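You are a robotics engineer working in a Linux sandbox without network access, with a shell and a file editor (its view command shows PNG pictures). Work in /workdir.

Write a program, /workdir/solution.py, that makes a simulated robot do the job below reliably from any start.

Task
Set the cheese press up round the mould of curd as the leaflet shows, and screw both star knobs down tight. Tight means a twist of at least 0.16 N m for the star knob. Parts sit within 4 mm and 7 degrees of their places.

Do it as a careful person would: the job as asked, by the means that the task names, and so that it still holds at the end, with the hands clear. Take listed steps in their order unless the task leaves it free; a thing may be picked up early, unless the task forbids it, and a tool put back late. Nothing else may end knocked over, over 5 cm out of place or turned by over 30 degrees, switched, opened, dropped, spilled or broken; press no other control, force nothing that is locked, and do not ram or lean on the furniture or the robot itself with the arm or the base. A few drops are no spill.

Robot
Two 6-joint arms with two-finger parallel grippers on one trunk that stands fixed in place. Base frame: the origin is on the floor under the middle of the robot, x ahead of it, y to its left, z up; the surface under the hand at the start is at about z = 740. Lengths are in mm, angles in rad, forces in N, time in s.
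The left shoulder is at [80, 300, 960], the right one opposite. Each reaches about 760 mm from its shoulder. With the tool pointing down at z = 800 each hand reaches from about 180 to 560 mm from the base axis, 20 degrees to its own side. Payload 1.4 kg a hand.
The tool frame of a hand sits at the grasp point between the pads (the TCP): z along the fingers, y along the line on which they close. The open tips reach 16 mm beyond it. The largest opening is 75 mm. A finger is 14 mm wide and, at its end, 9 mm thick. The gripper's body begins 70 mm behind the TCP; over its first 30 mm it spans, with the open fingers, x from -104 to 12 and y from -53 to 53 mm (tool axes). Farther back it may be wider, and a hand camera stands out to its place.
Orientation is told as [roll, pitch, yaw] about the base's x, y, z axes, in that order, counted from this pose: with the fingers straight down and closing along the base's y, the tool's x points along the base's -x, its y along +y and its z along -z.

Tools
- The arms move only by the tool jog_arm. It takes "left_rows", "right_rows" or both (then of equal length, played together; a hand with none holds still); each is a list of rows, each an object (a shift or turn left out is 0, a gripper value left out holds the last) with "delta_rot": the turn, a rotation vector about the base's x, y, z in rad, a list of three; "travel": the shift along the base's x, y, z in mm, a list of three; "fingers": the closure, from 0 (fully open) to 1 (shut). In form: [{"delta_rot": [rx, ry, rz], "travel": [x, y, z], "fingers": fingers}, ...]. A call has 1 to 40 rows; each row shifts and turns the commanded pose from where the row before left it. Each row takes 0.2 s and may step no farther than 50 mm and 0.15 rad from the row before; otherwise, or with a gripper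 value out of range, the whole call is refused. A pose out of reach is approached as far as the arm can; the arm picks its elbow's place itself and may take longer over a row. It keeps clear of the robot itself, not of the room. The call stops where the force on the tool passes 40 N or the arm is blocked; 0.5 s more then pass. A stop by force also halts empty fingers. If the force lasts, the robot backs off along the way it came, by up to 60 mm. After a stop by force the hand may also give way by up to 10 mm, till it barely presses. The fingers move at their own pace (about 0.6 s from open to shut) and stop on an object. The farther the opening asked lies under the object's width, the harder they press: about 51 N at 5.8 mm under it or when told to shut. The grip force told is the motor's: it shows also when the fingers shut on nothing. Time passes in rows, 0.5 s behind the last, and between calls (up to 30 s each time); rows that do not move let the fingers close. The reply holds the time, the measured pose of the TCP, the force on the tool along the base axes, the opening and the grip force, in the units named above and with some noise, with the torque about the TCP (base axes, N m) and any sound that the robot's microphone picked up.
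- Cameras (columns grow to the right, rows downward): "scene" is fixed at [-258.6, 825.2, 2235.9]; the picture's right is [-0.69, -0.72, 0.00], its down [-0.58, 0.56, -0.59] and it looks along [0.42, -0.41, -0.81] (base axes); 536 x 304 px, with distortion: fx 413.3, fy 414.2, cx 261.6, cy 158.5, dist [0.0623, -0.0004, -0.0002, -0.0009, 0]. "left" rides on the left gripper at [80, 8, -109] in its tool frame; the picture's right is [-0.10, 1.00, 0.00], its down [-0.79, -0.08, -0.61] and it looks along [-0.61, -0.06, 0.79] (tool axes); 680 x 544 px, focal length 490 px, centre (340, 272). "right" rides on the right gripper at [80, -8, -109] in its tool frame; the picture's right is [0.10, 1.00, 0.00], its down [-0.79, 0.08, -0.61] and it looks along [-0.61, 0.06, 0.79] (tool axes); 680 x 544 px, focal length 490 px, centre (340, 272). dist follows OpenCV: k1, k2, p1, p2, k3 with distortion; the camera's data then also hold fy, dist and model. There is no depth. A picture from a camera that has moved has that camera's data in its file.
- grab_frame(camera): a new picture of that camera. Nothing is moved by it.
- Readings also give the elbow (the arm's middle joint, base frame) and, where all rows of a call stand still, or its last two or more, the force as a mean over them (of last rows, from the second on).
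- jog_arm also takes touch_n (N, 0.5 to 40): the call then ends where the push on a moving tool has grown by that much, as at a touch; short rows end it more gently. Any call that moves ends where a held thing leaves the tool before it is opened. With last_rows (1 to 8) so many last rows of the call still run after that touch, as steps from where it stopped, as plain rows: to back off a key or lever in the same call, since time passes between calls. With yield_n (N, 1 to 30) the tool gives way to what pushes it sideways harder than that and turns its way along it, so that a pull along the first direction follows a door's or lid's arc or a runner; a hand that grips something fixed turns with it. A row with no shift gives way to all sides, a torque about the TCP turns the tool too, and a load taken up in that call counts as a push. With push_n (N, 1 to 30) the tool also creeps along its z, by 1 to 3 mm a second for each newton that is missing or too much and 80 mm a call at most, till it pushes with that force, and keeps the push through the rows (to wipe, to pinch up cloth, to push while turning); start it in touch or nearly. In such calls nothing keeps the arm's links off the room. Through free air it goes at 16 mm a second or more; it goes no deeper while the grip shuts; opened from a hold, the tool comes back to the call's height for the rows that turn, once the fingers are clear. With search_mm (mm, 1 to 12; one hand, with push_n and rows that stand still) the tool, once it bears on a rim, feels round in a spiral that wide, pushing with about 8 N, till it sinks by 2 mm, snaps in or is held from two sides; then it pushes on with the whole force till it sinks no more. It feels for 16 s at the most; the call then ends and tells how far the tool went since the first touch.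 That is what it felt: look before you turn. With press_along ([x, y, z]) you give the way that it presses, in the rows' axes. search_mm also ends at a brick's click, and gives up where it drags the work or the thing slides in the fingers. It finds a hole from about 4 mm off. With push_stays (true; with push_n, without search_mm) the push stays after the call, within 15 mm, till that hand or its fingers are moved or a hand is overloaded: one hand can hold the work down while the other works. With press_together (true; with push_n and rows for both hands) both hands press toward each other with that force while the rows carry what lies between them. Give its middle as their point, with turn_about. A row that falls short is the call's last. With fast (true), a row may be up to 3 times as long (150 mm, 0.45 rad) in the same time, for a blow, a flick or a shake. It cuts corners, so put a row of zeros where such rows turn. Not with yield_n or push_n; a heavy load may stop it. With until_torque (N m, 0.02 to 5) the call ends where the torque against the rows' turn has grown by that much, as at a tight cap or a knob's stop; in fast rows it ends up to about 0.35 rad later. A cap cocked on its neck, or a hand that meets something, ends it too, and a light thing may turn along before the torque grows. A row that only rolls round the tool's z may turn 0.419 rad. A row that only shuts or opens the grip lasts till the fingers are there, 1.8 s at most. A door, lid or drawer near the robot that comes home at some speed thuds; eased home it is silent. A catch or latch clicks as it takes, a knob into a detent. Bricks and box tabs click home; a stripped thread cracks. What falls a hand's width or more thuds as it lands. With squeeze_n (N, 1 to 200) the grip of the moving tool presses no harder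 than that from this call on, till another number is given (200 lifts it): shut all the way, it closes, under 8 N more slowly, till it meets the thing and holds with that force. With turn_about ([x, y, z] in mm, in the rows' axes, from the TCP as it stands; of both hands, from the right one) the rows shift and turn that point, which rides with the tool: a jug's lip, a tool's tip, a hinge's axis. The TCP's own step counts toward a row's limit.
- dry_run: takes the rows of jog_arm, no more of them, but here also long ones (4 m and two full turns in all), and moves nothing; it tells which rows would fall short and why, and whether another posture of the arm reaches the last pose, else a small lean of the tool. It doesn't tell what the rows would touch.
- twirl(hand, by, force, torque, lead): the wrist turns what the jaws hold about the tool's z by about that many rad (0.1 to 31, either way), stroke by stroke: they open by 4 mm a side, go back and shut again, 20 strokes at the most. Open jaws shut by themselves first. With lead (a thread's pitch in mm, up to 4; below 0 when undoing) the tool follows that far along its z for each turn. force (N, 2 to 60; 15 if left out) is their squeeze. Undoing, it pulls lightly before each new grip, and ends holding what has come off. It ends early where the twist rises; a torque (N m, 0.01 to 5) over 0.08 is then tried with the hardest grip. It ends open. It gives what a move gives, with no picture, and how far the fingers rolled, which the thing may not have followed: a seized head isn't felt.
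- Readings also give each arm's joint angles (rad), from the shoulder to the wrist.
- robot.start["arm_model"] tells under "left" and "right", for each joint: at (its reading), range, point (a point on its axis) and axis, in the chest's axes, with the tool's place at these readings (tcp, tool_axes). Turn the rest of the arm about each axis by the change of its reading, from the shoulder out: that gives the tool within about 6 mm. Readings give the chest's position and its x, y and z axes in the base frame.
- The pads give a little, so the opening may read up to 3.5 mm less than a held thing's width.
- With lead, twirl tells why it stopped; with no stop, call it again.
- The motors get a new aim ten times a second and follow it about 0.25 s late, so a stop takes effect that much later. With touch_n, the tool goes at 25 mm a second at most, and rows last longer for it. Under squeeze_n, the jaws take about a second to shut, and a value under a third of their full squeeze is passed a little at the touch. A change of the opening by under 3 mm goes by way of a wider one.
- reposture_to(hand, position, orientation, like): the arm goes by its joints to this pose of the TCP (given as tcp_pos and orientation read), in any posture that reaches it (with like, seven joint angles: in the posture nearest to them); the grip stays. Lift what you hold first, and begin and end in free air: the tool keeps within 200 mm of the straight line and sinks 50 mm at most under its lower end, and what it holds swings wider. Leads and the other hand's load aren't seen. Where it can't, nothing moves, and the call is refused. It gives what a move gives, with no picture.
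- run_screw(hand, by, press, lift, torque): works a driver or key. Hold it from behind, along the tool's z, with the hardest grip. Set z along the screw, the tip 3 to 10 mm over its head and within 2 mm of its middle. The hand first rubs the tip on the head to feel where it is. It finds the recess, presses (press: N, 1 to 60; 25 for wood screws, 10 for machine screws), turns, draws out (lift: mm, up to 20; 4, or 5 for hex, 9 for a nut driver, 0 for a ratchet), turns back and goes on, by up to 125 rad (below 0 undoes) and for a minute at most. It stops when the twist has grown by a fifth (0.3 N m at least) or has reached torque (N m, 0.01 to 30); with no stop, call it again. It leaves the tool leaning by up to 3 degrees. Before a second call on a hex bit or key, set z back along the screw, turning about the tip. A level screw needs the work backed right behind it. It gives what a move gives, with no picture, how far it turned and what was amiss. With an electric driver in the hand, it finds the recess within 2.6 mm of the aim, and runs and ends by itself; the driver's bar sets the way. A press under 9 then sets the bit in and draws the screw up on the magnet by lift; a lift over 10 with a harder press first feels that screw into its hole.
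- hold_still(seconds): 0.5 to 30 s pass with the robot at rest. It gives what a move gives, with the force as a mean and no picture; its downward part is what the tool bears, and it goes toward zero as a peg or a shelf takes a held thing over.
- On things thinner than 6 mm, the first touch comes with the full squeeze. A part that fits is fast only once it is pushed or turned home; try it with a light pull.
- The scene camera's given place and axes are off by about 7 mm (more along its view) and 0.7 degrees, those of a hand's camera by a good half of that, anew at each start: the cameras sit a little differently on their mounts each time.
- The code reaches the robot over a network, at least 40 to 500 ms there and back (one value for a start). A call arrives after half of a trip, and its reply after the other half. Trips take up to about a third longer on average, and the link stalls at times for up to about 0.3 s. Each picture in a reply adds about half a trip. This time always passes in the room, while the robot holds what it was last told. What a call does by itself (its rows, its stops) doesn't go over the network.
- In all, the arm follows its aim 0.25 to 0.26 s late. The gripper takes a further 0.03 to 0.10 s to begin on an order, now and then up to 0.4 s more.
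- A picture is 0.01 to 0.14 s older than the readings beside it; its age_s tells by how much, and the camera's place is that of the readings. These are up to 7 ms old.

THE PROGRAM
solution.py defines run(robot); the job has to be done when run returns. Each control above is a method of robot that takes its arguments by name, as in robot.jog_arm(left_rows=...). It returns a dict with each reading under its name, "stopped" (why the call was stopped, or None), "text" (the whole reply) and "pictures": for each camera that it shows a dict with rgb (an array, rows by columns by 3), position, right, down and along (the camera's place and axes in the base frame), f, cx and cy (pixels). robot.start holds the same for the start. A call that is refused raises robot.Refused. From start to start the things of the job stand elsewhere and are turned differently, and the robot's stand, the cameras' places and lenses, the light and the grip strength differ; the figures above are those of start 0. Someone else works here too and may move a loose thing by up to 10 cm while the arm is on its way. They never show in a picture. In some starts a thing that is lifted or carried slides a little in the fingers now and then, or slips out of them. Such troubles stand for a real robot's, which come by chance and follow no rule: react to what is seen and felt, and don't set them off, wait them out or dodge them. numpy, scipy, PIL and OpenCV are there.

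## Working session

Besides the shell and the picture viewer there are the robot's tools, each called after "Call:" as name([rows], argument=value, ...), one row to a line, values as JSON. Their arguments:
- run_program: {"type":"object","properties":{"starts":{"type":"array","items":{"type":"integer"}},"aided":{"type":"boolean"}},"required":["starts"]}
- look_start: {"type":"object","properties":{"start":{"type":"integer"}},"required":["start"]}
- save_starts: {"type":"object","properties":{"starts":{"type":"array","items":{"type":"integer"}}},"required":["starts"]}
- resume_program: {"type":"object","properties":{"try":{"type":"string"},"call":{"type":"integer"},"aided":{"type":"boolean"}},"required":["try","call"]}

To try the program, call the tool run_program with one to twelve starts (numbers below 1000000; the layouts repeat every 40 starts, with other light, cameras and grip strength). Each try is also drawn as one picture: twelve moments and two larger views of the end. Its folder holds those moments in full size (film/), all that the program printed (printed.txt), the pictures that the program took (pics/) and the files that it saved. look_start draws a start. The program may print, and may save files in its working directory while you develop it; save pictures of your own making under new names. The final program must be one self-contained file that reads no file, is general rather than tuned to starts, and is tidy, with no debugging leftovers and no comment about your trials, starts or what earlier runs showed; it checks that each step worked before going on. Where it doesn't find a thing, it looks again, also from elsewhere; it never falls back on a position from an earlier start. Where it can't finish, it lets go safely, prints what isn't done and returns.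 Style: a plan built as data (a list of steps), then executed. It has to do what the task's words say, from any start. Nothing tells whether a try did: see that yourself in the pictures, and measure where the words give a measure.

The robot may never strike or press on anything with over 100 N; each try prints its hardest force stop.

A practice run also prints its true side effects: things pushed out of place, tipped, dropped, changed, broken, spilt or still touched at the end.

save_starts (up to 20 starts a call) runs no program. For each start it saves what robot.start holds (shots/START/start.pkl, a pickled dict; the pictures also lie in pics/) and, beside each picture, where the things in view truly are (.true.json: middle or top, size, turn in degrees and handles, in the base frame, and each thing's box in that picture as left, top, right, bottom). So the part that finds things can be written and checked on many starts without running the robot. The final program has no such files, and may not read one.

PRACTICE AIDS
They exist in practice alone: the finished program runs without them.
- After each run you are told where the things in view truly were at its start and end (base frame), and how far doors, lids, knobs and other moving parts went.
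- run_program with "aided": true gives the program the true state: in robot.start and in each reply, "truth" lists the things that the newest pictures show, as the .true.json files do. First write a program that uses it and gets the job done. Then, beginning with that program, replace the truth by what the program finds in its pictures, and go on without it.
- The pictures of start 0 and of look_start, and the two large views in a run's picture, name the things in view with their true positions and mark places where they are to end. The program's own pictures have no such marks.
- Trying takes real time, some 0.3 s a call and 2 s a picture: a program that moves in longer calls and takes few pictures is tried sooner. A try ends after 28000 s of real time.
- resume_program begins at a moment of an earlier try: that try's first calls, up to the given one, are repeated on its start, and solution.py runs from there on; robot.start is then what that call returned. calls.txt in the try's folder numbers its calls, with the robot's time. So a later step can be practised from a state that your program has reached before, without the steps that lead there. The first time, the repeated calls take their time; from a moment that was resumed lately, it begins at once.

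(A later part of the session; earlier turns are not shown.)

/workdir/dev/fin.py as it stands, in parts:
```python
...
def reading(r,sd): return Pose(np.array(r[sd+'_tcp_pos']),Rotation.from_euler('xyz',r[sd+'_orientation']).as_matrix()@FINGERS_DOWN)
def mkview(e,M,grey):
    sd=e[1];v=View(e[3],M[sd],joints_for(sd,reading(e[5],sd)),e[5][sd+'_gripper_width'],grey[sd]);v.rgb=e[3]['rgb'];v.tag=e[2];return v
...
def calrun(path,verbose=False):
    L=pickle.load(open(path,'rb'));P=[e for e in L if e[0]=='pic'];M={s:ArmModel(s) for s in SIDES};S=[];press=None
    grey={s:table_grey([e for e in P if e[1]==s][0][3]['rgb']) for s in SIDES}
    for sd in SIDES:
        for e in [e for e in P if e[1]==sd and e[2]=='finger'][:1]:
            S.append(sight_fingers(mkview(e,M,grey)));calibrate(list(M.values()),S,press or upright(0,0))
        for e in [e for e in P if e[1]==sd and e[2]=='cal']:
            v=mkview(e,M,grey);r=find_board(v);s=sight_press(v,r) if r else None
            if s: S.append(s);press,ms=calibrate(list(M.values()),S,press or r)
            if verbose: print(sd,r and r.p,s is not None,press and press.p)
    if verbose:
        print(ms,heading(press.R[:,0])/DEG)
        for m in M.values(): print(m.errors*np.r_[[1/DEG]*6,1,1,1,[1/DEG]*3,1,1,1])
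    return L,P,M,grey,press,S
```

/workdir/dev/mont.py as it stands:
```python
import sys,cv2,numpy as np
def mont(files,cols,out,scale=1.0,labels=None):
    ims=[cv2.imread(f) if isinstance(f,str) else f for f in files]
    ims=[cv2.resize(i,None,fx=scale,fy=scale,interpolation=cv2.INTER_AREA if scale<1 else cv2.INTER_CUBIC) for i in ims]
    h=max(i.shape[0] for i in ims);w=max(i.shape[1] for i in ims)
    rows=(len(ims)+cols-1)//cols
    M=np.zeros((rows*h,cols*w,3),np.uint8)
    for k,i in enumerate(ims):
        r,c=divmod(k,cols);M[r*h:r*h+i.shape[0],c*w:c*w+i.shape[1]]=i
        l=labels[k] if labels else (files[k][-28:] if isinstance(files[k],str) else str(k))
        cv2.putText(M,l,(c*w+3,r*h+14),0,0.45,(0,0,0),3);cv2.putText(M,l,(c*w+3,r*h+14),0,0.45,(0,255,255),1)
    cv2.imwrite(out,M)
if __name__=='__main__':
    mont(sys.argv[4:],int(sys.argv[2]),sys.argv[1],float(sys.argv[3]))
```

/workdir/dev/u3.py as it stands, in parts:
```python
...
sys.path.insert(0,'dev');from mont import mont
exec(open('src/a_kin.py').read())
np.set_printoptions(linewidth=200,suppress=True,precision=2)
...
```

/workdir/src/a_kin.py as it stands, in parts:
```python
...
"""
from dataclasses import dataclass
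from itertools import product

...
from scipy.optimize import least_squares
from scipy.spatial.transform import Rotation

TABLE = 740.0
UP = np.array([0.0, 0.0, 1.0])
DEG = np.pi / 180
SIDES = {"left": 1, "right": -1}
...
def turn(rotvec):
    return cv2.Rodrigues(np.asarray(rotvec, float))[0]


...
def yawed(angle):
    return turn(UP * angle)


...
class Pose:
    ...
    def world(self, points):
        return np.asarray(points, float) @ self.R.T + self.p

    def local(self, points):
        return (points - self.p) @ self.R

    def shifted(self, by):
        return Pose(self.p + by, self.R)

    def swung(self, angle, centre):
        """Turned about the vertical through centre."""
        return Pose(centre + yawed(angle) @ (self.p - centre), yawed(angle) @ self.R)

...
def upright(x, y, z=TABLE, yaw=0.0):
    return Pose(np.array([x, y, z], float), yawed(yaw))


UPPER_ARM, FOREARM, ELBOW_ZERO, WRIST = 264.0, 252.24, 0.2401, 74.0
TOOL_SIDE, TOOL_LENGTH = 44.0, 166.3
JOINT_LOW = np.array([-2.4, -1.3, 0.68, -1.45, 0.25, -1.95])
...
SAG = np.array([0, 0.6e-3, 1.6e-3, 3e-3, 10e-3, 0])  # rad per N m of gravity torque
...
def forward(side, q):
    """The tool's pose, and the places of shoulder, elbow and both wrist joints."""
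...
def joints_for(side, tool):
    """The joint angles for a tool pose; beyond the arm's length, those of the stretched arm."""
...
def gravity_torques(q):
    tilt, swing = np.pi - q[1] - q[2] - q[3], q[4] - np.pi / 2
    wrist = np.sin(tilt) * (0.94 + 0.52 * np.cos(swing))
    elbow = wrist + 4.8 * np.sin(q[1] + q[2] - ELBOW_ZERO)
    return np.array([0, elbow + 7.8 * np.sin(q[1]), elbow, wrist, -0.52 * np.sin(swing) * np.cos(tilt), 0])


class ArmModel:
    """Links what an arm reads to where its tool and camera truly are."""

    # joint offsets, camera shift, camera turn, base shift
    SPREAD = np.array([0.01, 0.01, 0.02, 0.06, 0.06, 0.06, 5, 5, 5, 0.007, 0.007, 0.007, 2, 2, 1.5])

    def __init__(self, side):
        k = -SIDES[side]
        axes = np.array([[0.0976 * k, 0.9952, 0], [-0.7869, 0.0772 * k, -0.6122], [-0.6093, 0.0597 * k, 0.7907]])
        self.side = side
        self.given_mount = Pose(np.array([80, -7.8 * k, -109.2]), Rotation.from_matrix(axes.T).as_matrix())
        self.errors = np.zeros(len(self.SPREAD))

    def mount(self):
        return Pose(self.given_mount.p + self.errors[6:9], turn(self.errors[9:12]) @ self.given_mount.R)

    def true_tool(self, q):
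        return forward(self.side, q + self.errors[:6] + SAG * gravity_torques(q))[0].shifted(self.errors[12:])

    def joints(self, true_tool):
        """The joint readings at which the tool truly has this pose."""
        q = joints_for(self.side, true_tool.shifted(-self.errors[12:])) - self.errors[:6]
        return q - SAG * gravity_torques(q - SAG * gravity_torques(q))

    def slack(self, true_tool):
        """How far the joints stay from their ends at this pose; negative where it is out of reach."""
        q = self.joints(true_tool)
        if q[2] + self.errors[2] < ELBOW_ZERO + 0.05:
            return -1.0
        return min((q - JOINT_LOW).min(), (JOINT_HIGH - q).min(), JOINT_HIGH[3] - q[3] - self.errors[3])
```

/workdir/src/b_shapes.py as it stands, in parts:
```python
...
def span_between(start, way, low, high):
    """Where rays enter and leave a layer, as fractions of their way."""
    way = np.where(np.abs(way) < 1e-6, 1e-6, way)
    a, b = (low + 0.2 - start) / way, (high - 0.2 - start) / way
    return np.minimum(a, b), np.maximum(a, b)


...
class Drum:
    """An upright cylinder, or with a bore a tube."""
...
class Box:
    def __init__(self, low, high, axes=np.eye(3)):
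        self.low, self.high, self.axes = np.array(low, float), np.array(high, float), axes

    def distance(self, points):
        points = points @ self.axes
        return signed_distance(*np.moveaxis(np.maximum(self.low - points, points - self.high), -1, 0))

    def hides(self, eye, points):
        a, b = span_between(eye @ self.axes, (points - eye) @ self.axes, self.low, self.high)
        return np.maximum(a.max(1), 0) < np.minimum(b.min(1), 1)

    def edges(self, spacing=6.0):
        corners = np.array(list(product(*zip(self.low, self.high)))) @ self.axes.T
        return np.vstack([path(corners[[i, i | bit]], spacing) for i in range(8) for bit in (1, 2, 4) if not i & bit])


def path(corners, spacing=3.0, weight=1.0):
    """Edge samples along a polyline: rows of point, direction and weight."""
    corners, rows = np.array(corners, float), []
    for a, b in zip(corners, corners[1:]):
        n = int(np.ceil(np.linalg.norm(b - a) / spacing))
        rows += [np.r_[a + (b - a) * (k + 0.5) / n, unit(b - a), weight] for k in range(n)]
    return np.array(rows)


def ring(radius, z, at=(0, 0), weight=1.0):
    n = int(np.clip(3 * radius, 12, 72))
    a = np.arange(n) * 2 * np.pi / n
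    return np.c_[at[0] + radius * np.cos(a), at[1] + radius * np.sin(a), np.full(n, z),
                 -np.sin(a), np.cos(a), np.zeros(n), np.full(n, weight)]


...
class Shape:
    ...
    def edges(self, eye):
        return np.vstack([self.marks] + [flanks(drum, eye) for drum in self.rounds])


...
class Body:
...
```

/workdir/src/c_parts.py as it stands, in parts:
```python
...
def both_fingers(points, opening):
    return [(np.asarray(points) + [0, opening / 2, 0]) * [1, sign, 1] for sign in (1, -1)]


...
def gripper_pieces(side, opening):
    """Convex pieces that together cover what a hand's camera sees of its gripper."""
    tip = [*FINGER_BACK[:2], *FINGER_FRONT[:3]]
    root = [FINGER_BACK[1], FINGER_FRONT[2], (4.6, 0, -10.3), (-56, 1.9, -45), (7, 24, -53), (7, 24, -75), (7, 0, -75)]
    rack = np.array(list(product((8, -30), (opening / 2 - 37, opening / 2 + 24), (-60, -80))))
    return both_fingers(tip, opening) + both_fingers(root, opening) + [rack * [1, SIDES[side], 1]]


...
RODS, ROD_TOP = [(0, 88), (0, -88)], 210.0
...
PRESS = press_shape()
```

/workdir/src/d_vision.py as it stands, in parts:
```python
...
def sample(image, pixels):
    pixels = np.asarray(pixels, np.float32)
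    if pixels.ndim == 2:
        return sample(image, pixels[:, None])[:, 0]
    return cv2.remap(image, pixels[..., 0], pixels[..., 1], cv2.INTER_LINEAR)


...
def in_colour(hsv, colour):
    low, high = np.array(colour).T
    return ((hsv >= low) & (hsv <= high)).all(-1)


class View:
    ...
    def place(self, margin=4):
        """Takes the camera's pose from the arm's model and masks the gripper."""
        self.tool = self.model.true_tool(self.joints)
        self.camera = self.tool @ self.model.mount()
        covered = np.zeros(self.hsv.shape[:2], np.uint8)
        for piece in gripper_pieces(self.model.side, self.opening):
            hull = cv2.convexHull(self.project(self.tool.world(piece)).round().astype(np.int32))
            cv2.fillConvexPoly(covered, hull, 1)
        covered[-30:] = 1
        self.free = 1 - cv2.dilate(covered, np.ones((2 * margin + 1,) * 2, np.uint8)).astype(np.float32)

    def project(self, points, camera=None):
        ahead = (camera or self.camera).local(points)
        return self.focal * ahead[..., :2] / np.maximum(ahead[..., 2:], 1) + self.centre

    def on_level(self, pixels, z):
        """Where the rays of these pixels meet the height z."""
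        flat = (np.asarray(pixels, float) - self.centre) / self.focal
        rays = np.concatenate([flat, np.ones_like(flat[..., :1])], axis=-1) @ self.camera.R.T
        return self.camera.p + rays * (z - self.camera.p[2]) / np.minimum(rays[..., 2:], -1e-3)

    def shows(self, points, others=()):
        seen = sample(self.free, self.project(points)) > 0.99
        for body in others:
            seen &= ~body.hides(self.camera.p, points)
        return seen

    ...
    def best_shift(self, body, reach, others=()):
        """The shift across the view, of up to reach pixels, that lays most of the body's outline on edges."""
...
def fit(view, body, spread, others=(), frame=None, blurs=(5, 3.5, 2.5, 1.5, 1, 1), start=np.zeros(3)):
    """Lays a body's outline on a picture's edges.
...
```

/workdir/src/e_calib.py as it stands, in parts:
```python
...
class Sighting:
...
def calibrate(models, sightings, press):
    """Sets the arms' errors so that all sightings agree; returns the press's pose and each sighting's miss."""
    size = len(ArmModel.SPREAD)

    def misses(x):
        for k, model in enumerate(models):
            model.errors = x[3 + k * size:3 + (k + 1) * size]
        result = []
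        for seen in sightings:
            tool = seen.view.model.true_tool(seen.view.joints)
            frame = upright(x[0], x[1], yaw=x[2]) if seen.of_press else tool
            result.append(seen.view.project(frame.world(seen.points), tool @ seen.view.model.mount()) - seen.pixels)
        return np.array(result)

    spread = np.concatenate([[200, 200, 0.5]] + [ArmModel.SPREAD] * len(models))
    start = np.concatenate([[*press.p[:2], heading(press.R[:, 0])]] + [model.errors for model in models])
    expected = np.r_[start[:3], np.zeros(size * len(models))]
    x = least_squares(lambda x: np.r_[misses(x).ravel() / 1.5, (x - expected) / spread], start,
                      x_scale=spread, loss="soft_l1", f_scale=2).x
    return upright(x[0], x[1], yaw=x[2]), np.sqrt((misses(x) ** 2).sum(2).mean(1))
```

```bash
cd /workdir; python - <<'E'
s=open('src/a_kin.py').read()
i=s.index('class ArmModel:')
s=s[:i]+'''class ArmModel:
    """Links what an arm reads to where its tool and camera truly are."""

    # joint offsets, camera shift, camera turn, the tool's own error in the first posture
    SPREAD = np.array([0.006, 0.007, 0.012, 0.06, 0.03, 0.06, 5, 5, 5, 0.007, 0.007, 0.007, 1.5, 1.5, 1.5])

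    def __init__(self, side, first_joints):
        k = -SIDES[side]
        axes = np.array([[0.0976 * k, 0.9952, 0], [-0.7869, 0.0772 * k, -0.6122], [-0.6093, 0.0597 * k, 0.7907]])
        self.side, self.first_joints = side, first_joints
        self.given_mount = Pose(np.array([80, -7.8 * k, -109.2]), Rotation.from_matrix(axes.T).as_matrix())
        self.set_errors(np.zeros(len(self.SPREAD)))

    def set_errors(self, errors):
        self.errors, self.shift = errors, np.zeros(3)
        self.shift = errors[12:] + forward(self.side, self.first_joints)[0].p - self.true_tool(self.first_joints).p
        self.mount = Pose(self.given_mount.p + errors[6:9], turn(errors[9:12]) @ self.given_mount.R)

    def true_tool(self, q):
        return forward(self.side, q + self.errors[:6] + SAG * gravity_torques(q))[0].shifted(self.shift)

    def joints(self, true_tool):
        """The joint readings at which the tool truly has this pose."""
        q = joints_for(self.side, true_tool.shifted(-self.shift)) - self.errors[:6]
        return q - SAG * gravity_torques(q - SAG * gravity_torques(q))
'''
open('src/a_kin.py','w').write(s)
s=open('src/e_calib.py').read()
s=s.replace("model.errors = x[3 + k * size:3 + (k + 1) * size]","model.set_errors(x[3 + k * size:3 + (k + 1) * size].copy())").replace("model.mount()","model.mount")
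s=s.replace("""    x = least_squares(lambda x: np.r_[misses(x).ravel() / 1.5, (x - expected) / spread], start,
                      x_scale=spread, loss="soft_l1", f_scale=2).x
""","""    noise = np.array([4.0 if seen.of_press else 1.0 for seen in sightings])[:, None, None]
    x = least_squares(lambda x: np.r_[(misses(x) / noise).ravel(), (x - expected) / spread], start,
                      x_scale=spread, loss="soft_l1", f_scale=1.5, ftol=1e-4).x
""")
open('src/e_calib.py','w').write(s)
s=open('src/d_vision.py').read()
s=s.replace("model.mount()","model.mount")
s=s.replace("""        self.free = 1 - cv2.dilate(covered, np.ones((2 * margin + 1,) * 2, np.uint8)).astype(np.float32)
""","""        self.free = 1 - cv2.dilate(covered, np.ones((2 * margin + 1,) * 2, np.uint8)).astype(np.float32)
        self.in_front = []

    def between_fingers(self):
        \"\"\"The same view for a thing in the grip, which may stand before the fingers as well as behind them.\"\"\"
        view = copy(self)
        view.free = np.ones_like(self.free)
        pieces = gripper_pieces(self.model.side, self.opening + 3)
        view.in_front = [Body(Shape([Hull(piece) for piece in pieces], []), self.tool)]
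        return view
""")
s=s.replace("""        for body in others:
            seen &=""","""        for body in (*others, *self.in_front):
            seen &=""")
open('src/d_vision.py','w').write(s)
s=open('src/b_shapes.py').read()
s=s.replace('''def path(corners''','''class Hull:
    """The convex solid round some points."""

    def __init__(self, points):
        self.faces = ConvexHull(points).equations

    def hides(self, eye, points):
        outside, inward = self.faces[:, :3] @ eye + self.faces[:, 3], (eye - points) @ self.faces[:, :3].T
        crossing = outside / np.where(np.abs(inward) < 1e-9, 1e-9, inward)
        return np.where(inward > -1e-9, crossing, 0).max(1) < np.where(inward > -1e-9, 1, crossing).min(1).clip(max=1)


def path(corners''')
s=s.replace("""        points = points @ self.axes
""","""        points = self.frame.local(points)
""").replace("""    def __init__(self, low, high, axes=np.eye(3)):
        self.low, self.high, self.axes = np.array(low, float), np.array(high, float), axes
""","""    def __init__(self, low, high, frame=ORIGIN):
        self.low, self.high, self.frame = np.array(low, float), np.array(high, float), frame
""").replace("span_between(eye @ self.axes, (points - eye) @ self.axes,","span_between(self.frame.local(eye), (points - eye) @ self.frame.R,").replace("np.array(list(product(*zip(self.low, self.high)))) @ self.axes.T","self.frame.world(list(product(*zip(self.low, self.high))))")
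open('src/b_shapes.py','w').write(s)
s=open('src/a_kin.py').read()
s=s.replace("from dataclasses import dataclass\n","from copy import copy\nfrom dataclasses import dataclass\n").replace("from scipy.spatial.transform","from scipy.spatial import ConvexHull\nfrom scipy.spatial.transform")
s=s.replace("""    return Pose(np.array([x, y, z], float), yawed(yaw))
""","""    return Pose(np.array([x, y, z], float), yawed(yaw))


ORIGIN = upright(0, 0, 0)
""")
open('src/a_kin.py','w').write(s)
s=open('dev/fin.py').read()
s=s.replace("M={s:ArmModel(s) for s in SIDES}","M={s:ArmModel(s,np.array([0,.473,1.623,1.049,1.57,0])) for s in SIDES}")
open('dev/fin.py','w').write(s)
E
cat >> src/c_parts.py <<'E'


@dataclass
class Part:
    """A kind of loose part: how it looks and how it is held."""
    name: str
    shape: Shape
    radius: float
    height: float
    colour: tuple  # hue, saturation and brightness ranges
    patch: tuple  # half length, half width and height of the patch that has this colour
    period: float  # the turn after which it looks the same; 0 if it is round
    width: float  # between the pads
    grips: tuple  # where the pads' middle goes, for a tool that heads along the part's x


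def tray_shape():
    wall = Drum(62, 0, 21.5, 58.2)
    ribs = [Box((45.3, -1.6, 4), (58.2, 1.6, 11.5), upright(0, 0, 0, k * 60 * DEG)) for k in range(6)]
    rings = [ring(62, 21.5), ring(58.2, 21.5), ring(62, 0, weight=0.4), ring(58.2, 4, weight=0.5)]
    return Shape([wall, Drum(62, 0, 4), *ribs], rings + [rib.edges(5) * [1, 1, 1, 1, 1, 1, 0.4] for rib in ribs], [wall])


def mould_shape():
    wall = Drum(44, 0, 77.5, 40.3)
    rings = [ring(44, 77.5), ring(41, 77.5, weight=0.6), ring(44, 0), ring(40.3, 51, weight=0.4)]
    return Shape([wall, Drum(44, 0, 51)], rings, [wall])


def follower_shape():
    disc, stem = Drum(38.8, 0, 10), Drum(9.9, 10, 43)
    return Shape([disc, stem, Drum(7.6, 10, 46)], [ring(38.8, 10), ring(38.8, 0.5), ring(9.9, 10), ring(7.6, 46)],
                 [disc, stem])


def bar_shape():
    bar = Box((-105.8, -17.8, 0), (105.8, 17.8, 17.7))
    return Shape([bar], [bar.edges()] + [ring(r, 17.7, at[::-1]) for at in RODS for r in (9.7, 7.8)])


def knob_shape():
    a = np.arange(37) * 10 * DEG
    r, hub = 21 - 2.4 * (1 - np.cos(6 * a)), Drum(10.7, 0, 12)
    stars = [path(np.c_[r * np.cos(a), r * np.sin(a), np.full(37, z)], 9) for z in (12, 28)]
    return Shape([hub, Drum(16.5, 12, 28)], [*stars, ring(10.7, 0)], [hub])


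def sleeve(radius, low, high, bore=0.0):
    drum = Drum(radius, low, high, bore)
    return Shape([drum], [ring(radius, low), ring(radius, high)] + [ring(bore, high)] * bool(bore), [drum])


DARK_WOOD, YELLOW = ((10, 28), (0.25, 0.7), (0.1, 9)), ((33, 58), (0.5, 1), (0.2, 9))
TRAY = Part("whey tray", tray_shape(), 62, 22, ((213, 236), (0.28, 1), (0.1, 9)), (62, 62, 14), 60 * DEG,
            4, ((0, 60, 17), (0, -60, 17)))
MOULD = Part("mould", mould_shape(), 44, 78, ((24, 56), (0.09, 0.3), (0.4, 9)), (38, 38, 66), 0,
             4, ((0, 42, 70), (0, -42, 70)))
FOLLOWER = Part("follower", follower_shape(), 39, 46, YELLOW, (39, 39, 8), 0, 20, ((0, 0, 38),))
BLOCK = Part("pusher block", sleeve(25.8, 0, 42), 26, 42, DARK_WOOD, (26, 26, 21), 0, 52, ((0, 0, 28),))
BAR = Part("bar", bar_shape(), 108, 18, DARK_WOOD, (106, 18, 14), np.pi, 36, ((0, 0, 14), (-30, 0, 14), (-55, 0, 14)))
SPRING = Part("spring", sleeve(10.3, 2, 30.5, 7.6), 11, 32, ((90, 170), (0.16, 1), (0.1, 9)), (11, 11, 16), 0,
              21, ((0, 0, 21),))
COLLAR = Part("collar", sleeve(14.3, 0, 15.8, 6.9), 14.5, 16, YELLOW, (14, 14, 8), 0, 29, ((0, 0, 14),))
KNOB = Part("star knob", knob_shape(), 21, 28, ((0, 360), (0, 0.35), (0, 0.68)), (19, 19, 20), 60 * DEG,
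            38, ((0, 0, 21),))
E
cat > src/f_find.py <<'E'


# ---------------------------------------------------------------- finding parts

GRID = 3.0
TABLE_GRID = np.stack(np.meshgrid(np.arange(150, 880, GRID), np.arange(-640, 640, GRID), TABLE), -1)[:, :, 0]


def colour_spots(view, part, others):
    """Rough poses of patches on the table that have the part's colour and size, the likeliest first."""
    length, width, height = part.patch
    pixels = view.project(TABLE_GRID + UP * height)
    seen = sample(view.free, pixels)
    coloured = sample(in_colour(view.hsv, part.colour).astype(np.float32), pixels) * seen
    reach = GRID * np.ceil((length + 24) / GRID)
    around = np.stack(np.meshgrid(*[np.arange(-reach, reach + 1, GRID)] * 2, 0.0), -1)[:, :, 0]
    yaws, scores = np.arange(0, 180, 4 if length > width else 180) * DEG, []
    for yaw in yaws:
        if length > width:
            beyond = (np.abs(around @ yawed(yaw))[..., :2] - [length, width]).max(-1)
        else:
            beyond = np.linalg.norm(around, axis=-1) - width
        inside, rim = beyond < 0, (beyond > 4) & (beyond < 14 + height / 4)
        kernel = (inside / inside.sum() - 0.9 * rim / rim.sum()).astype(np.float32)
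        scores.append(cv2.filter2D(coloured, -1, kernel, borderType=cv2.BORDER_CONSTANT))
    score, spots = np.max(scores, axis=0), []
    for _ in range(10):
        cell = np.unravel_index(score.argmax(), score.shape)
        if score[cell] < 0.3:
            break
        spot = Pose(TABLE_GRID[cell], yawed(yaws[np.argmax([s[cell] for s in scores])]))
        score[np.linalg.norm(TABLE_GRID - spot.p, axis=-1) < length + 12] = 0
        if not any(body.hides(view.camera.p, spot.p[None] + UP * height)[0] for body in others):
            spots.append(spot)
    return spots


def colour_fill(view, part, pose):
    """How much more of the part's colour there is within its outline than just outside."""
    pixels = view.project(pose.world(part.shape.edges(pose.local(view.camera.p))[:, :3]))
    inside = cv2.fillConvexPoly(np.zeros(view.free.shape, np.uint8), cv2.convexHull(pixels.round().astype(np.int32)), 1)
    outside = cv2.dilate(inside, np.ones((15, 15))) - cv2.dilate(inside, np.ones((5, 5)))
    shares = [in_colour(view.hsv[zone * view.free > 0], part.colour) for zone in (inside, outside)]
    return shares[0].sum() / (len(shares[0]) + 1) - shares[1].sum() / (len(shares[1]) + 1)


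def match_part(view, part, rough, others, doubt=12.0):
    """The best fit of a resting part that lies within about doubt of a rough pose; None if it is not there."""
    reach = 2 * np.ceil(0.7 * doubt * view.focal / np.linalg.norm(rough.p - view.camera.p))
    spins = np.arange(0, 60, 15) * DEG if 0 < part.period < np.pi and doubt > 4 else [0]
    spread, matches = [doubt, doubt, 1.5, 0.003, 0.003, 0.1], []
    for spin in spins:
        body = Body(part.shape, rough.swung(spin, rough.p))
        matches.append(fit(view, body, spread, others, start=view.best_shift(body, min(reach, 40), others)))
    best = max(matches, key=lambda match: match.score)
    best.fill = colour_fill(view, part, best.pose)
    return best
E
cat > dev/u11.py <<'E'
from fin import *
import json
PARTS=dict(tray=TRAY,mould=MOULD,follower=FOLLOWER,block=BLOCK,bar=BAR,spring=SPRING,collar=COLLAR,knob=KNOB)
R={k:[] for k in PARTS}
for st in map(int,sys.argv[1:]):
    L,P,M,grey,press,S=calrun(f'runs/007_start{st}/log.pkl',True)
    others=[Body(PRESS,press),Body(Shape([Box((90,-900,0),(400,90,270))],[]),press)]
    t0=time.time()
    for i,e in enumerate(P):
        if e[5][e[1]+'_gripper_width']<70: continue
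        v=mkview(e,M,grey)
        for k,part in PARTS.items():
            T=[np.array(t['centre'][:2]) for t in L[0][1] if t['name'].split()[-1]==k and t['name']!='linen tray'];hit=set()
            for sp in colour_spots(v,part,others)[:4]:
                m=match_part(v,part,sp,others);d=[np.linalg.norm(m.pose.p[:2]-t) for t in T];hit|={j for j in range(len(T)) if np.linalg.norm(sp.p[:2]-T[j])<30}
                R[k].append((min(d),m.score,m.fill,m.samples/len(part.shape.marks),np.linalg.norm(sp.p-v.camera.p),i))
            for j,t in enumerate(T):
                if j not in hit and v.shows(np.array([[*t,TABLE+part.height]]),others)[0]: R[k].append((-1,0,0,0,np.linalg.norm(np.r_[t,740]-v.camera.p),i))
    print('time',time.time()-t0)
for k,r in R.items():
    print(k,'TRUE',*[f"({d:.0f} s{s:.2f} f{f:.2f} n{n:.1f} {D:.0f})" for d,s,f,n,D,i in r if 0<=d<8])
    print('   FALSE',*[f"({d:.0f} s{s:.2f} f{f:.2f} n{n:.1f} {D:.0f})" for d,s,f,n,D,i in r if d>=8 and(s>.4 or d<30)],'MISSED',[(i,round(D)) for d,s,f,n,D,i in r if d<0])
E
export OMP_NUM_THREADS=1 OPENBLAS_NUM_THREADS=1; python dev/u11.py 17 > dev/o1.txt & python dev/u11.py 23 >dev/o2.txt; wait; tail -n 20 dev/o1.txt dev/o2.txt
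```

```text
==> dev/o1.txt <==
[0.34 0.81 0.96 1.26 0.92 2.44 0.26 0.57 1.2  1.03 0.82 1.23] -0.20130573398467544
[ 0.11 -0.19 -0.53  3.51  1.27 -1.77 -5.44 -2.   -0.66 -0.39  0.1  -0.25 -0.24  0.88  0.4 ]
[-0.02 -0.32  0.3   1.49 -0.57 -4.17 -1.48 -2.17  1.88  0.26  0.15  0.17  0.24 -0.88 -1.05]
time 69.57680320739746
tray TRUE (3 s0.93 f0.98 n0.6 315) (2 s0.89 f0.99 n0.6 261) (3 s0.59 f0.94 n0.7 539) (6 s0.46 f0.92 n0.3 501) (3 s0.58 f0.91 n0.6 621)
   FALSE MISSED []
mould TRUE (1 s0.79 f0.60 n0.9 289) (2 s0.82 f0.15 n0.8 268) (3 s0.69 f0.65 n0.8 624) (4 s0.59 f0.64 n0.8 580) (5 s0.68 f0.56 n0.9 647) (4 s0.70 f0.53 n0.7 715)
   FALSE (614 s0.43 f0.01 n0.3 685) (27 s0.14 f0.56 n0.5 168) (371 s0.41 f0.25 n0.3 385) MISSED [(12, 152)]
follower TRUE (2 s0.85 f0.85 n0.4 630) (1 s0.53 f0.83 n0.8 367) (4 s0.80 f0.64 n0.8 738) (1 s0.61 f0.60 n0.9 656) (5 s0.77 f0.84 n0.7 673)
   FALSE (1021 s0.60 f0.37 n0.9 957) (1014 s0.56 f0.38 n0.9 954) (964 s0.51 f0.51 n0.9 892) (15 s0.53 f0.50 n0.6 716) MISSED [(11, 360), (12, 239)]
block TRUE (3 s0.88 f0.84 n0.8 306) (3 s0.60 f0.84 n1.0 708)
   FALSE (8 s0.57 f0.82 n1.0 655) (12 s0.53 f0.77 n1.0 732) MISSED [(18, 681), (22, 768)]
bar TRUE (1 s0.80 f0.90 n0.5 427) (2 s0.68 f0.90 n0.5 415) (2 s0.75 f0.89 n0.5 412) (2 s0.74 f0.83 n0.8 459)
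   FALSE (27 s0.32 f0.77 n0.4 369) (12 s0.76 f0.94 n0.4 269) MISSED [(6, 383)]
spring TRUE (1 s0.92 f0.93 n1.1 502) (1 s0.90 f0.92 n1.1 485) (4 s0.71 f0.85 n1.1 468) (1 s0.76 f0.86 n1.1 485) (2 s0.79 f0.81 n1.1 528) (1 s0.92 f0.91 n1.1 493) (2 s0.93 f0.92 n1.1 510) (3 s0.76 f0.82 n1.1 546) (7 s0.66 f0.82 n1.1 521) (1 s0.72 f0.83 n1.1 548) (7 s0.77 f0.74 n1.1 599) (2 s0.70 f0.77 n1.1 630) (4 s0.76 f0.77 n1.1 476) (0 s0.76 f0.79 n1.1 495) (5 s0.73 f0.86 n1.1 330) (2 s0.67 f0.88 n1.1 467) (2 s0.58 f0.86 n1.1 451) (2 s0.45 f0.94 n0.8 201) (3 s0.57 f0.81 n1.1 251) (2 s0.54 f0.83 n1.1 272) (1 s0.65 f0.81 n1.1 255)
   FALSE (16 s0.43 f0.54 n0.4 591) (16 s0.64 f0.53 n0.4 558) (12 s0.54 f0.74 n1.1 516) (9 s0.54 f0.87 n1.1 353) (813 s0.49 f0.43 n1.1 877) (12 s0.43 f0.72 n1.1 232) (17 s0.62 f0.71 n1.1 293) MISSED []
collar TRUE (1 s0.88 f0.87 n0.9 451) (1 s0.84 f0.83 n0.9 554) (1 s0.95 f0.88 n0.9 450) (2 s0.91 f0.89 n0.5 505) (1 s0.84 f0.82 n0.9 514) (1 s0.89 f0.74 n0.9 617) (3 s0.91 f0.89 n0.5 350) (6 s0.91 f0.86 n0.9 312) (1 s0.86 f0.91 n0.9 196) (3 s0.92 f0.93 n0.9 189) (2 s0.92 f0.93 n0.9 165)
   FALSE (61 s0.45 f0.25 n0.9 419) (55 s0.48 f0.26 n0.9 430) (205 s0.57 f0.44 n0.9 811) (395 s0.58 f0.44 n0.9 980) (578 s0.44 f0.39 n0.9 377) (8 s0.83 f0.88 n0.6 367) (616 s0.50 f0.41 n0.9 806) (527 s0.51 f0.50 n0.9 710) (596 s0.44 f0.54 n0.9 775) (550 s0.58 f0.32 n0.9 673) (616 s0.45 f0.27 n0.7 733) (531 s0.43 f0.65 n0.8 696) (535 s0.50 f0.45 n0.4 707) (559 s0.60 f0.76 n0.9 721) MISSED []
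knob TRUE (1 s0.75 f0.53 n0.7 516) (2 s0.75 f0.54 n0.7 493) (1 s0.88 f0.57 n0.7 507) (2 s0.85 f0.57 n0.7 481) (2 s0.84 f0.51 n0.7 443) (3 s0.35 f0.05 n0.7 424) (2 s0.86 f0.59 n0.8 439) (2 s0.76 f0.60 n0.8 461) (1 s0.76 f0.60 n0.8 486) (1 s0.85 f0.59 n0.8 467) (2 s0.82 f0.77 n0.8 533) (1 s0.82 f0.74 n0.8 568) (3 s0.85 f0.54 n0.6 422) (3 s0.75 f0.66 n0.8 441) (1 s0.76 f0.66 n0.8 405) (1 s0.67 f0.55 n0.7 407) (0 s0.80 f0.68 n0.7 424) (2 s0.67 f0.75 n0.5 393) (3 s0.58 f0.47 n0.6 217) (2 s0.60 f0.47 n0.6 237) (3 s0.79 f0.42 n0.7 208) (4 s0.78 f0.42 n0.7 238)
   FALSE (199 s0.50 f0.53 n0.6 605) (234 s0.45 f0.48 n0.5 629) (420 s0.47 f0.32 n0.8 936) (17 s0.25 f0.62 n0.6 384) (8 s0.55 f0.70 n0.4 345) (678 s0.44 f0.50 n0.6 793) (675 s0.46 f0.53 n0.8 793) (563 s0.44 f0.65 n0.4 759) (727 s0.50 f0.52 n0.7 919) (676 s0.43 f0.52 n0.8 897) (23 s0.22 f0.47 n0.3 272) (27 s0.16 f0.47 n0.8 180) MISSED [(6, 468)]

==> dev/o2.txt <==
[0.12 0.98 1.08 0.49 1.84 0.24 0.56 1.5  0.71 0.94 0.67] 0.4701689785665614
[-0.01 -0.09 -0.3  -6.51 -0.16 -0.66 -7.07  1.61 -1.17 -0.05  0.08 -0.12 -0.29 -0.09 -0.72]
[-0.18 -0.09  0.02  0.28 -1.61  2.6  -0.87  0.32 -2.43  0.09 -0.17  0.21  0.29  0.09 -0.69]
time 64.86583924293518
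tray TRUE (3 s0.89 f0.98 n0.5 289) (1 s0.84 f1.00 n0.5 265) (1 s0.76 f0.95 n0.7 555) (4 s0.47 f0.90 n0.3 520) (1 s0.70 f0.94 n0.5 643)
   FALSE (11 s0.22 f0.70 n0.3 537) (39 s0.46 f0.34 n0.5 578) MISSED []
mould TRUE (3 s0.69 f0.45 n0.5 348) (2 s0.78 f0.23 n0.9 383) (2 s0.75 f0.72 n0.8 289) (8 s0.44 f0.10 n0.7 285) (3 s0.71 f0.59 n0.8 525) (2 s0.62 f0.74 n0.8 569) (3 s0.56 f0.47 n0.7 592) (7 s0.55 f0.56 n0.8 553) (4 s0.77 f0.56 n0.5 659)
   FALSE (14 s0.21 f0.60 n0.2 187) (22 s0.16 f0.54 n0.7 532) MISSED [(11, 261)]
follower TRUE (2 s0.63 f0.62 n0.7 609) (3 s0.45 f0.62 n0.9 368) (4 s0.72 f0.83 n0.9 679) (2 s0.48 f0.53 n0.8 604) (4 s0.71 f0.69 n0.8 656)
   FALSE (8 s0.49 f0.59 n0.5 429) (854 s0.42 f0.69 n0.3 780) (948 s0.58 f0.33 n0.9 970) (937 s0.58 f0.36 n0.9 968) (857 s0.54 f0.32 n0.9 892) (887 s0.48 f0.29 n0.7 911) MISSED [(9, 474), (11, 368), (12, 251)]
block TRUE (3 s0.91 f0.89 n0.9 287) (2 s0.94 f0.96 n0.6 306) (3 s0.88 f0.96 n0.6 280) (2 s0.62 f0.86 n1.0 681) (6 s0.74 f0.85 n1.0 631)
   FALSE (35 s0.43 f0.52 n1.0 780) (9 s0.69 f0.75 n1.0 709) MISSED [(22, 740)]
bar TRUE (3 s0.76 f0.89 n0.4 419) (3 s0.91 f0.91 n0.4 266) (1 s0.78 f0.90 n0.5 423) (1 s0.71 f0.91 n0.5 418) (3 s0.81 f0.88 n0.6 317)
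   FALSE (10 s0.55 f0.75 n0.8 459) MISSED []
spring TRUE (6 s0.67 f0.80 n1.1 529) (2 s0.62 f0.82 n1.1 550) (3 s0.72 f0.91 n1.1 447) (4 s0.70 f0.76 n1.1 536) (4 s0.73 f0.77 n1.1 557) (2 s0.72 f0.91 n1.1 432) (2 s0.69 f0.78 n1.1 512) (4 s0.71 f0.79 n1.1 532) (2 s0.75 f0.83 n1.1 325) (5 s0.68 f0.84 n1.1 343) (2 s0.83 f0.98 n1.1 216)
   FALSE (27 s0.38 f0.30 n0.4 444) (731 s0.41 f0.42 n1.1 880) (723 s0.45 f0.49 n0.7 866) MISSED []
collar TRUE (4 s0.86 f0.79 n0.9 587) (4 s0.88 f0.77 n0.8 584) (2 s0.90 f0.80 n0.9 509) (4 s0.87 f0.78 n0.9 549) (3 s0.87 f0.79 n0.9 559) (3 s0.89 f0.79 n0.9 582) (5 s0.82 f0.69 n0.9 675) (3 s0.85 f0.73 n0.9 511) (3 s0.87 f0.73 n0.9 537) (4 s0.95 f0.50 n0.9 297) (5 s0.85 f0.86 n0.4 332) (4 s0.87 f0.83 n0.9 499) (1 s0.88 f0.92 n0.9 203) (2 s0.81 f0.82 n0.9 271)
   FALSE (551 s0.46 f0.37 n0.6 446) (513 s0.42 f0.48 n0.9 587) (579 s0.50 f0.54 n0.9 636) (264 s0.46 f0.36 n0.9 400) (175 s0.53 f0.14 n0.6 811) (367 s0.45 f0.42 n0.9 992) (348 s0.43 f0.49 n0.9 987) (230 s0.41 f0.57 n0.2 330) (563 s0.47 f0.27 n0.9 697) (532 s0.51 f0.22 n0.9 655) (583 s0.44 f0.60 n0.9 655) (516 s0.42 f0.47 n0.9 580) (581 s0.47 f0.62 n0.9 632) (522 s0.44 f0.46 n0.9 629) (592 s0.41 f0.46 n0.9 704) (542 s0.40 f0.30 n0.9 674) (433 s0.52 f0.18 n0.9 553) MISSED [(8, 643)]
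knob TRUE (4 s0.88 f0.78 n0.8 639) (3 s0.74 f0.69 n0.8 517) (6 s0.87 f0.79 n0.8 607) (2 s0.79 f0.67 n0.7 438) (2 s0.74 f0.49 n0.4 513) (2 s0.76 f0.49 n0.4 538) (4 s0.74 f0.85 n0.8 608) (3 s0.79 f0.65 n0.7 462) (5 s0.77 f0.88 n0.8 581) (3 s0.80 f0.65 n0.7 484) (3 s0.89 f0.78 n0.8 614) (5 s0.87 f0.81 n0.8 577) (4 s0.81 f0.83 n0.8 572) (5 s0.74 f0.88 n0.8 717) (3 s0.84 f0.87 n0.8 545) (3 s0.88 f0.76 n0.8 584) (3 s0.76 f0.78 n0.8 448) (2 s0.83 f0.84 n0.8 412) (4 s0.84 f0.73 n0.6 311) (7 s0.63 f0.64 n0.7 342) (6 s0.65 f0.63 n0.7 359) (3 s0.75 f0.55 n0.7 435) (3 s0.57 f0.54 n0.7 415) (4 s0.66 f0.51 n0.8 273) (1 s0.79 f0.42 n0.5 249) (2 s0.75 f0.43 n0.5 228)
   FALSE (30 s0.33 f0.55 n0.8 671) (697 s0.45 f0.52 n0.8 805) (25 s0.12 f0.11 n0.7 236) MISSED []
```

```bash
cd /workdir; cat > dev/u12.py <<'E'
from fin import *
ims=[]
for st in (17,23):
    L,P,M,grey,press,S=calrun(f'runs/007_start{st}/log.pkl')
    t=[t for t in L[0][1] if t['name']=='press leaflet'][0];print(t)
    F=upright(*t['centre'][:2],yaw=(t['yaw']+90)*DEG)@Pose(np.array([-96.5,0,0]),turn([0,27*DEG,0]))
    for s in (S[1],S[2],S[-4]):
        v=s.view;v.place();Y,Z=np.meshgrid(np.arange(260,-260,-.85),np.arange(330,-30,-.85));u=v.project(F.world(np.stack([0*Y,Y,Z],-1)))
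        im=sample(v.rgb[:,:,::-1].copy(),u)
        for y in (-210,210):cv2.line(im,(int((260-y)/.85),0),(int((260-y)/.85),999),(0,0,255))
        for z in (0,297):cv2.line(im,(0,int((330-z)/.85)),(999,int((330-z)/.85)),(0,0,255))
        ims.append(im)
mont(ims,3,'dev/m1.png')
L=pickle.load(open('runs/006_start3/log.pkl','rb'));P=[e for e in L if e[0]=='pic' and e[2]=='hand'];print(len(P))
mont([(255*(e[3]['rgb'][::-1,::-1,::-1]/255.)**.6).astype(np.uint8) for e in P[:6]],3,'dev/m2.png',.9)
E
python dev/u12.py
```

```text
{'name': 'press leaflet', 'centre': [642.0, -142.0, 873.0], 'size': [420.0, 193.0, 265.0], 'yaw': -90.0, 'tilt': 0, 'foot_top_z': [740.0, 1005.0]}
{'name': 'press leaflet', 'centre': [595.0, -124.0, 873.0], 'size': [420.0, 193.0, 265.0], 'yaw': -88.0, 'tilt': 0, 'foot_top_z': [740.0, 1005.0]}
6
```

View /workdir/dev/m1.png

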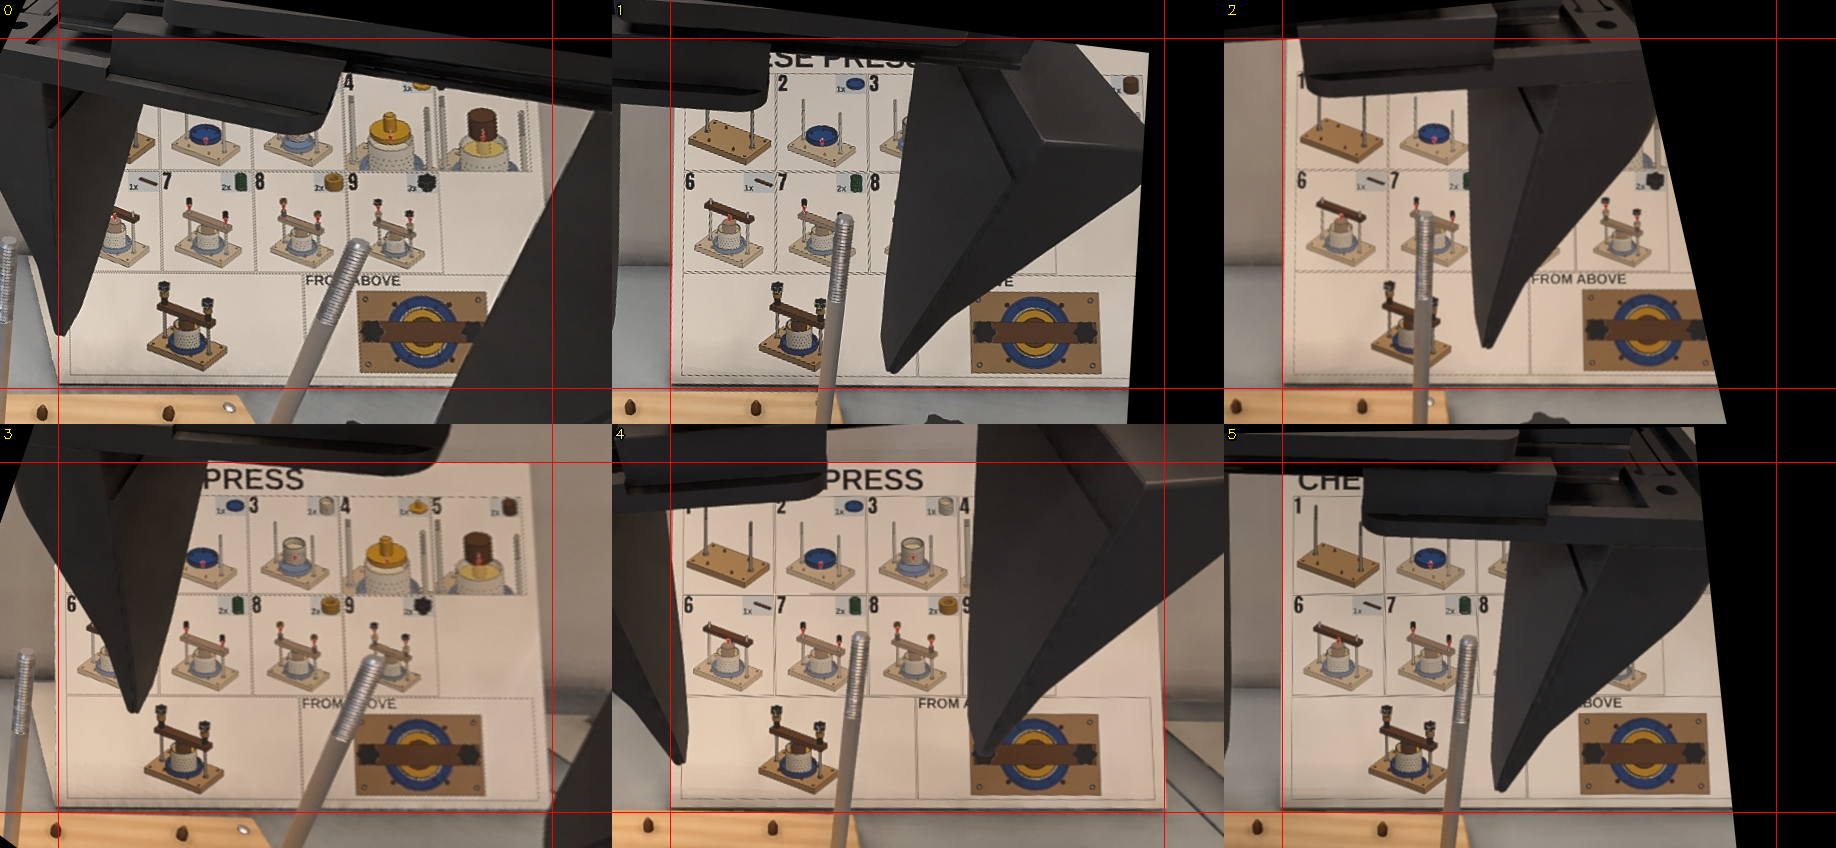

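View /workdir/dev/m2.png

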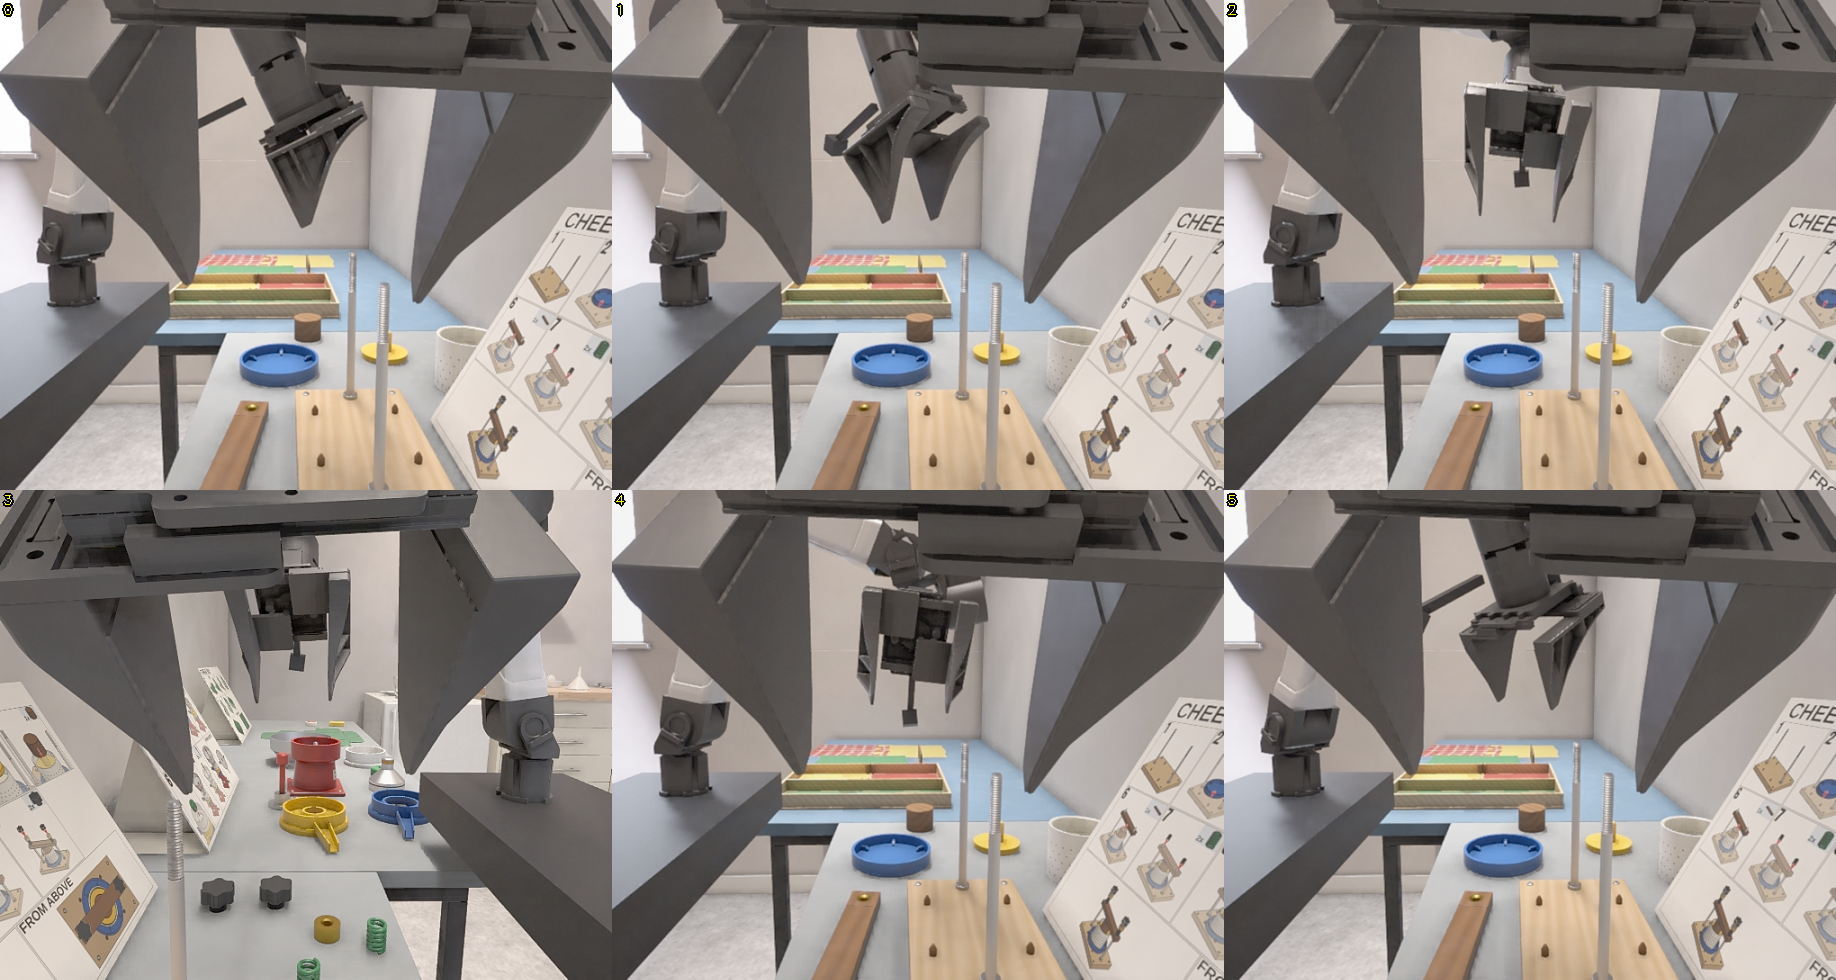

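```bash
cd /workdir; cat > src/g_room.py <<'E'


# ---------------------------------------------------------------- keeping clear of things

def finger_balls():
    """Balls (centre and radius) that fill a finger; y counts from its pad."""
    balls = [(x, y, 16, 0) for x in (-7, 7) for y in (0, 9)]
    for z, front, thick in ((11.5, -9, 9), (4, -17, 9), (-4, -24, 9), (-13, -31, 9), (-22, -38, 12), (-32, -46, 16),
                            (-44, -56, 20), (-58, -70, 24)):
        r = thick / 2
        balls += [(x, r, z, r) for x in np.linspace(7 - r, front + r, int((7 - front) / thick + 0.9))]
    return np.array(balls, float)


FINGER_BALLS = finger_balls()
PALM_BALLS = np.array([(x, y, -82, 16) for x in (-4, -25, -46, -67, -88) for y in (-38, -13, 13, 38)]
                      + [(-2, y, -66, 10) for y in (-15, 0, 15)] + [(-44, 0, z, 38) for z in (-115, -155)]
                      + [(25, 0, -131, 13), (50, 0, -123, 13)], float)


def hand_balls(side, opening):
    fingers = [np.c_[points, FINGER_BALLS[:, 3]] for points in both_fingers(FINGER_BALLS[:, :3], opening)]
    return np.vstack([*fingers, PALM_BALLS, [84, 8 * SIDES[side], -114, 16]])
E
cat > dev/u13.py <<'E'
from fin import *
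L,P,M,grey,press,S=calrun('runs/006_start3/log.pkl');print(press.p)
H=[e for e in P if e[2]=='hand'];V=[mkview(e,M,grey) for e in H];ims=[]
px=lambda x,y:np.array([679-x/.9,543-y/.9])
def ray(v,u):return v.camera.R@np.r_[(u-v.centre)/v.focal,1]
v=V[0];d=ray(v,px(73,300));print('base',v.camera.p+d*(300-v.camera.p[1])/d[1]);z=(v.camera.p+d*(300-v.camera.p[1])/d[1])[2]
print('corner',v.on_level(px(168,283),z),v.on_level(px(0,400),z),'wall',v.on_level(px(370,250),740),v.on_level(px(440,315),740),'table front',v.on_level(px(222,333),740))
c=v.on_level(px(168,283),z);d=ray(v,px(168,318));print('under',v.camera.p+d*(c[1]-v.camera.p[1])/d[1])
v=V[3];d=ray(v,px(522,305));print('base',v.camera.p+d*(-300-v.camera.p[1])/d[1],v.on_level(px(420,283),z),v.on_level(px(611,432),z),'red',v.on_level(px(315,300),740))
for e,v in zip(H,V):
    o='left' if e[1]=='right' else 'right';q=joints_for(o,reading(e[5],o));T=M[o].true_tool(q);B=hand_balls(o,75);im=(255*(v.rgb[:,:,::-1]/255.)**.6).astype(np.uint8);im=cv2.resize(im,None,fx=3,fy=3,interpolation=cv2.INTER_CUBIC)
    J=forward(o,q+M[o].errors[:6])[1]+M[o].shift
    for p,r in list(zip(T.world(B[:,:3]),B[:,3]))+[(j,42) for j in J[2:]]:
        cv2.circle(im,tuple((v.project(p)*3+1).round().astype(int).tolist()),int(3*r*490/v.camera.local(p)[2])+1,(0,0,255),1,cv2.LINE_AA)
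    ims.append(im[::-1,::-1][50:850,640:1340].copy())
mont(ims,3,'dev/m1.png',.85)
E
python dev/u13.py
```

```text
[454.53  95.5  740.  ]
base [ 58.63 300.   858.42]
corner [166.51 412.   858.42] [148.23  -6.55 858.42] wall [ 739.48 1605.75  740.  ] [714.46 605.06 740.  ] table front [244.72 493.72 740.  ]
under [164.27 412.   795.96]
base [  66.58 -300.    860.81] [ 170.17 -427.37  858.42] [158.44  -4.82 858.42] red [ 324.36 -726.51  740.  ]
```

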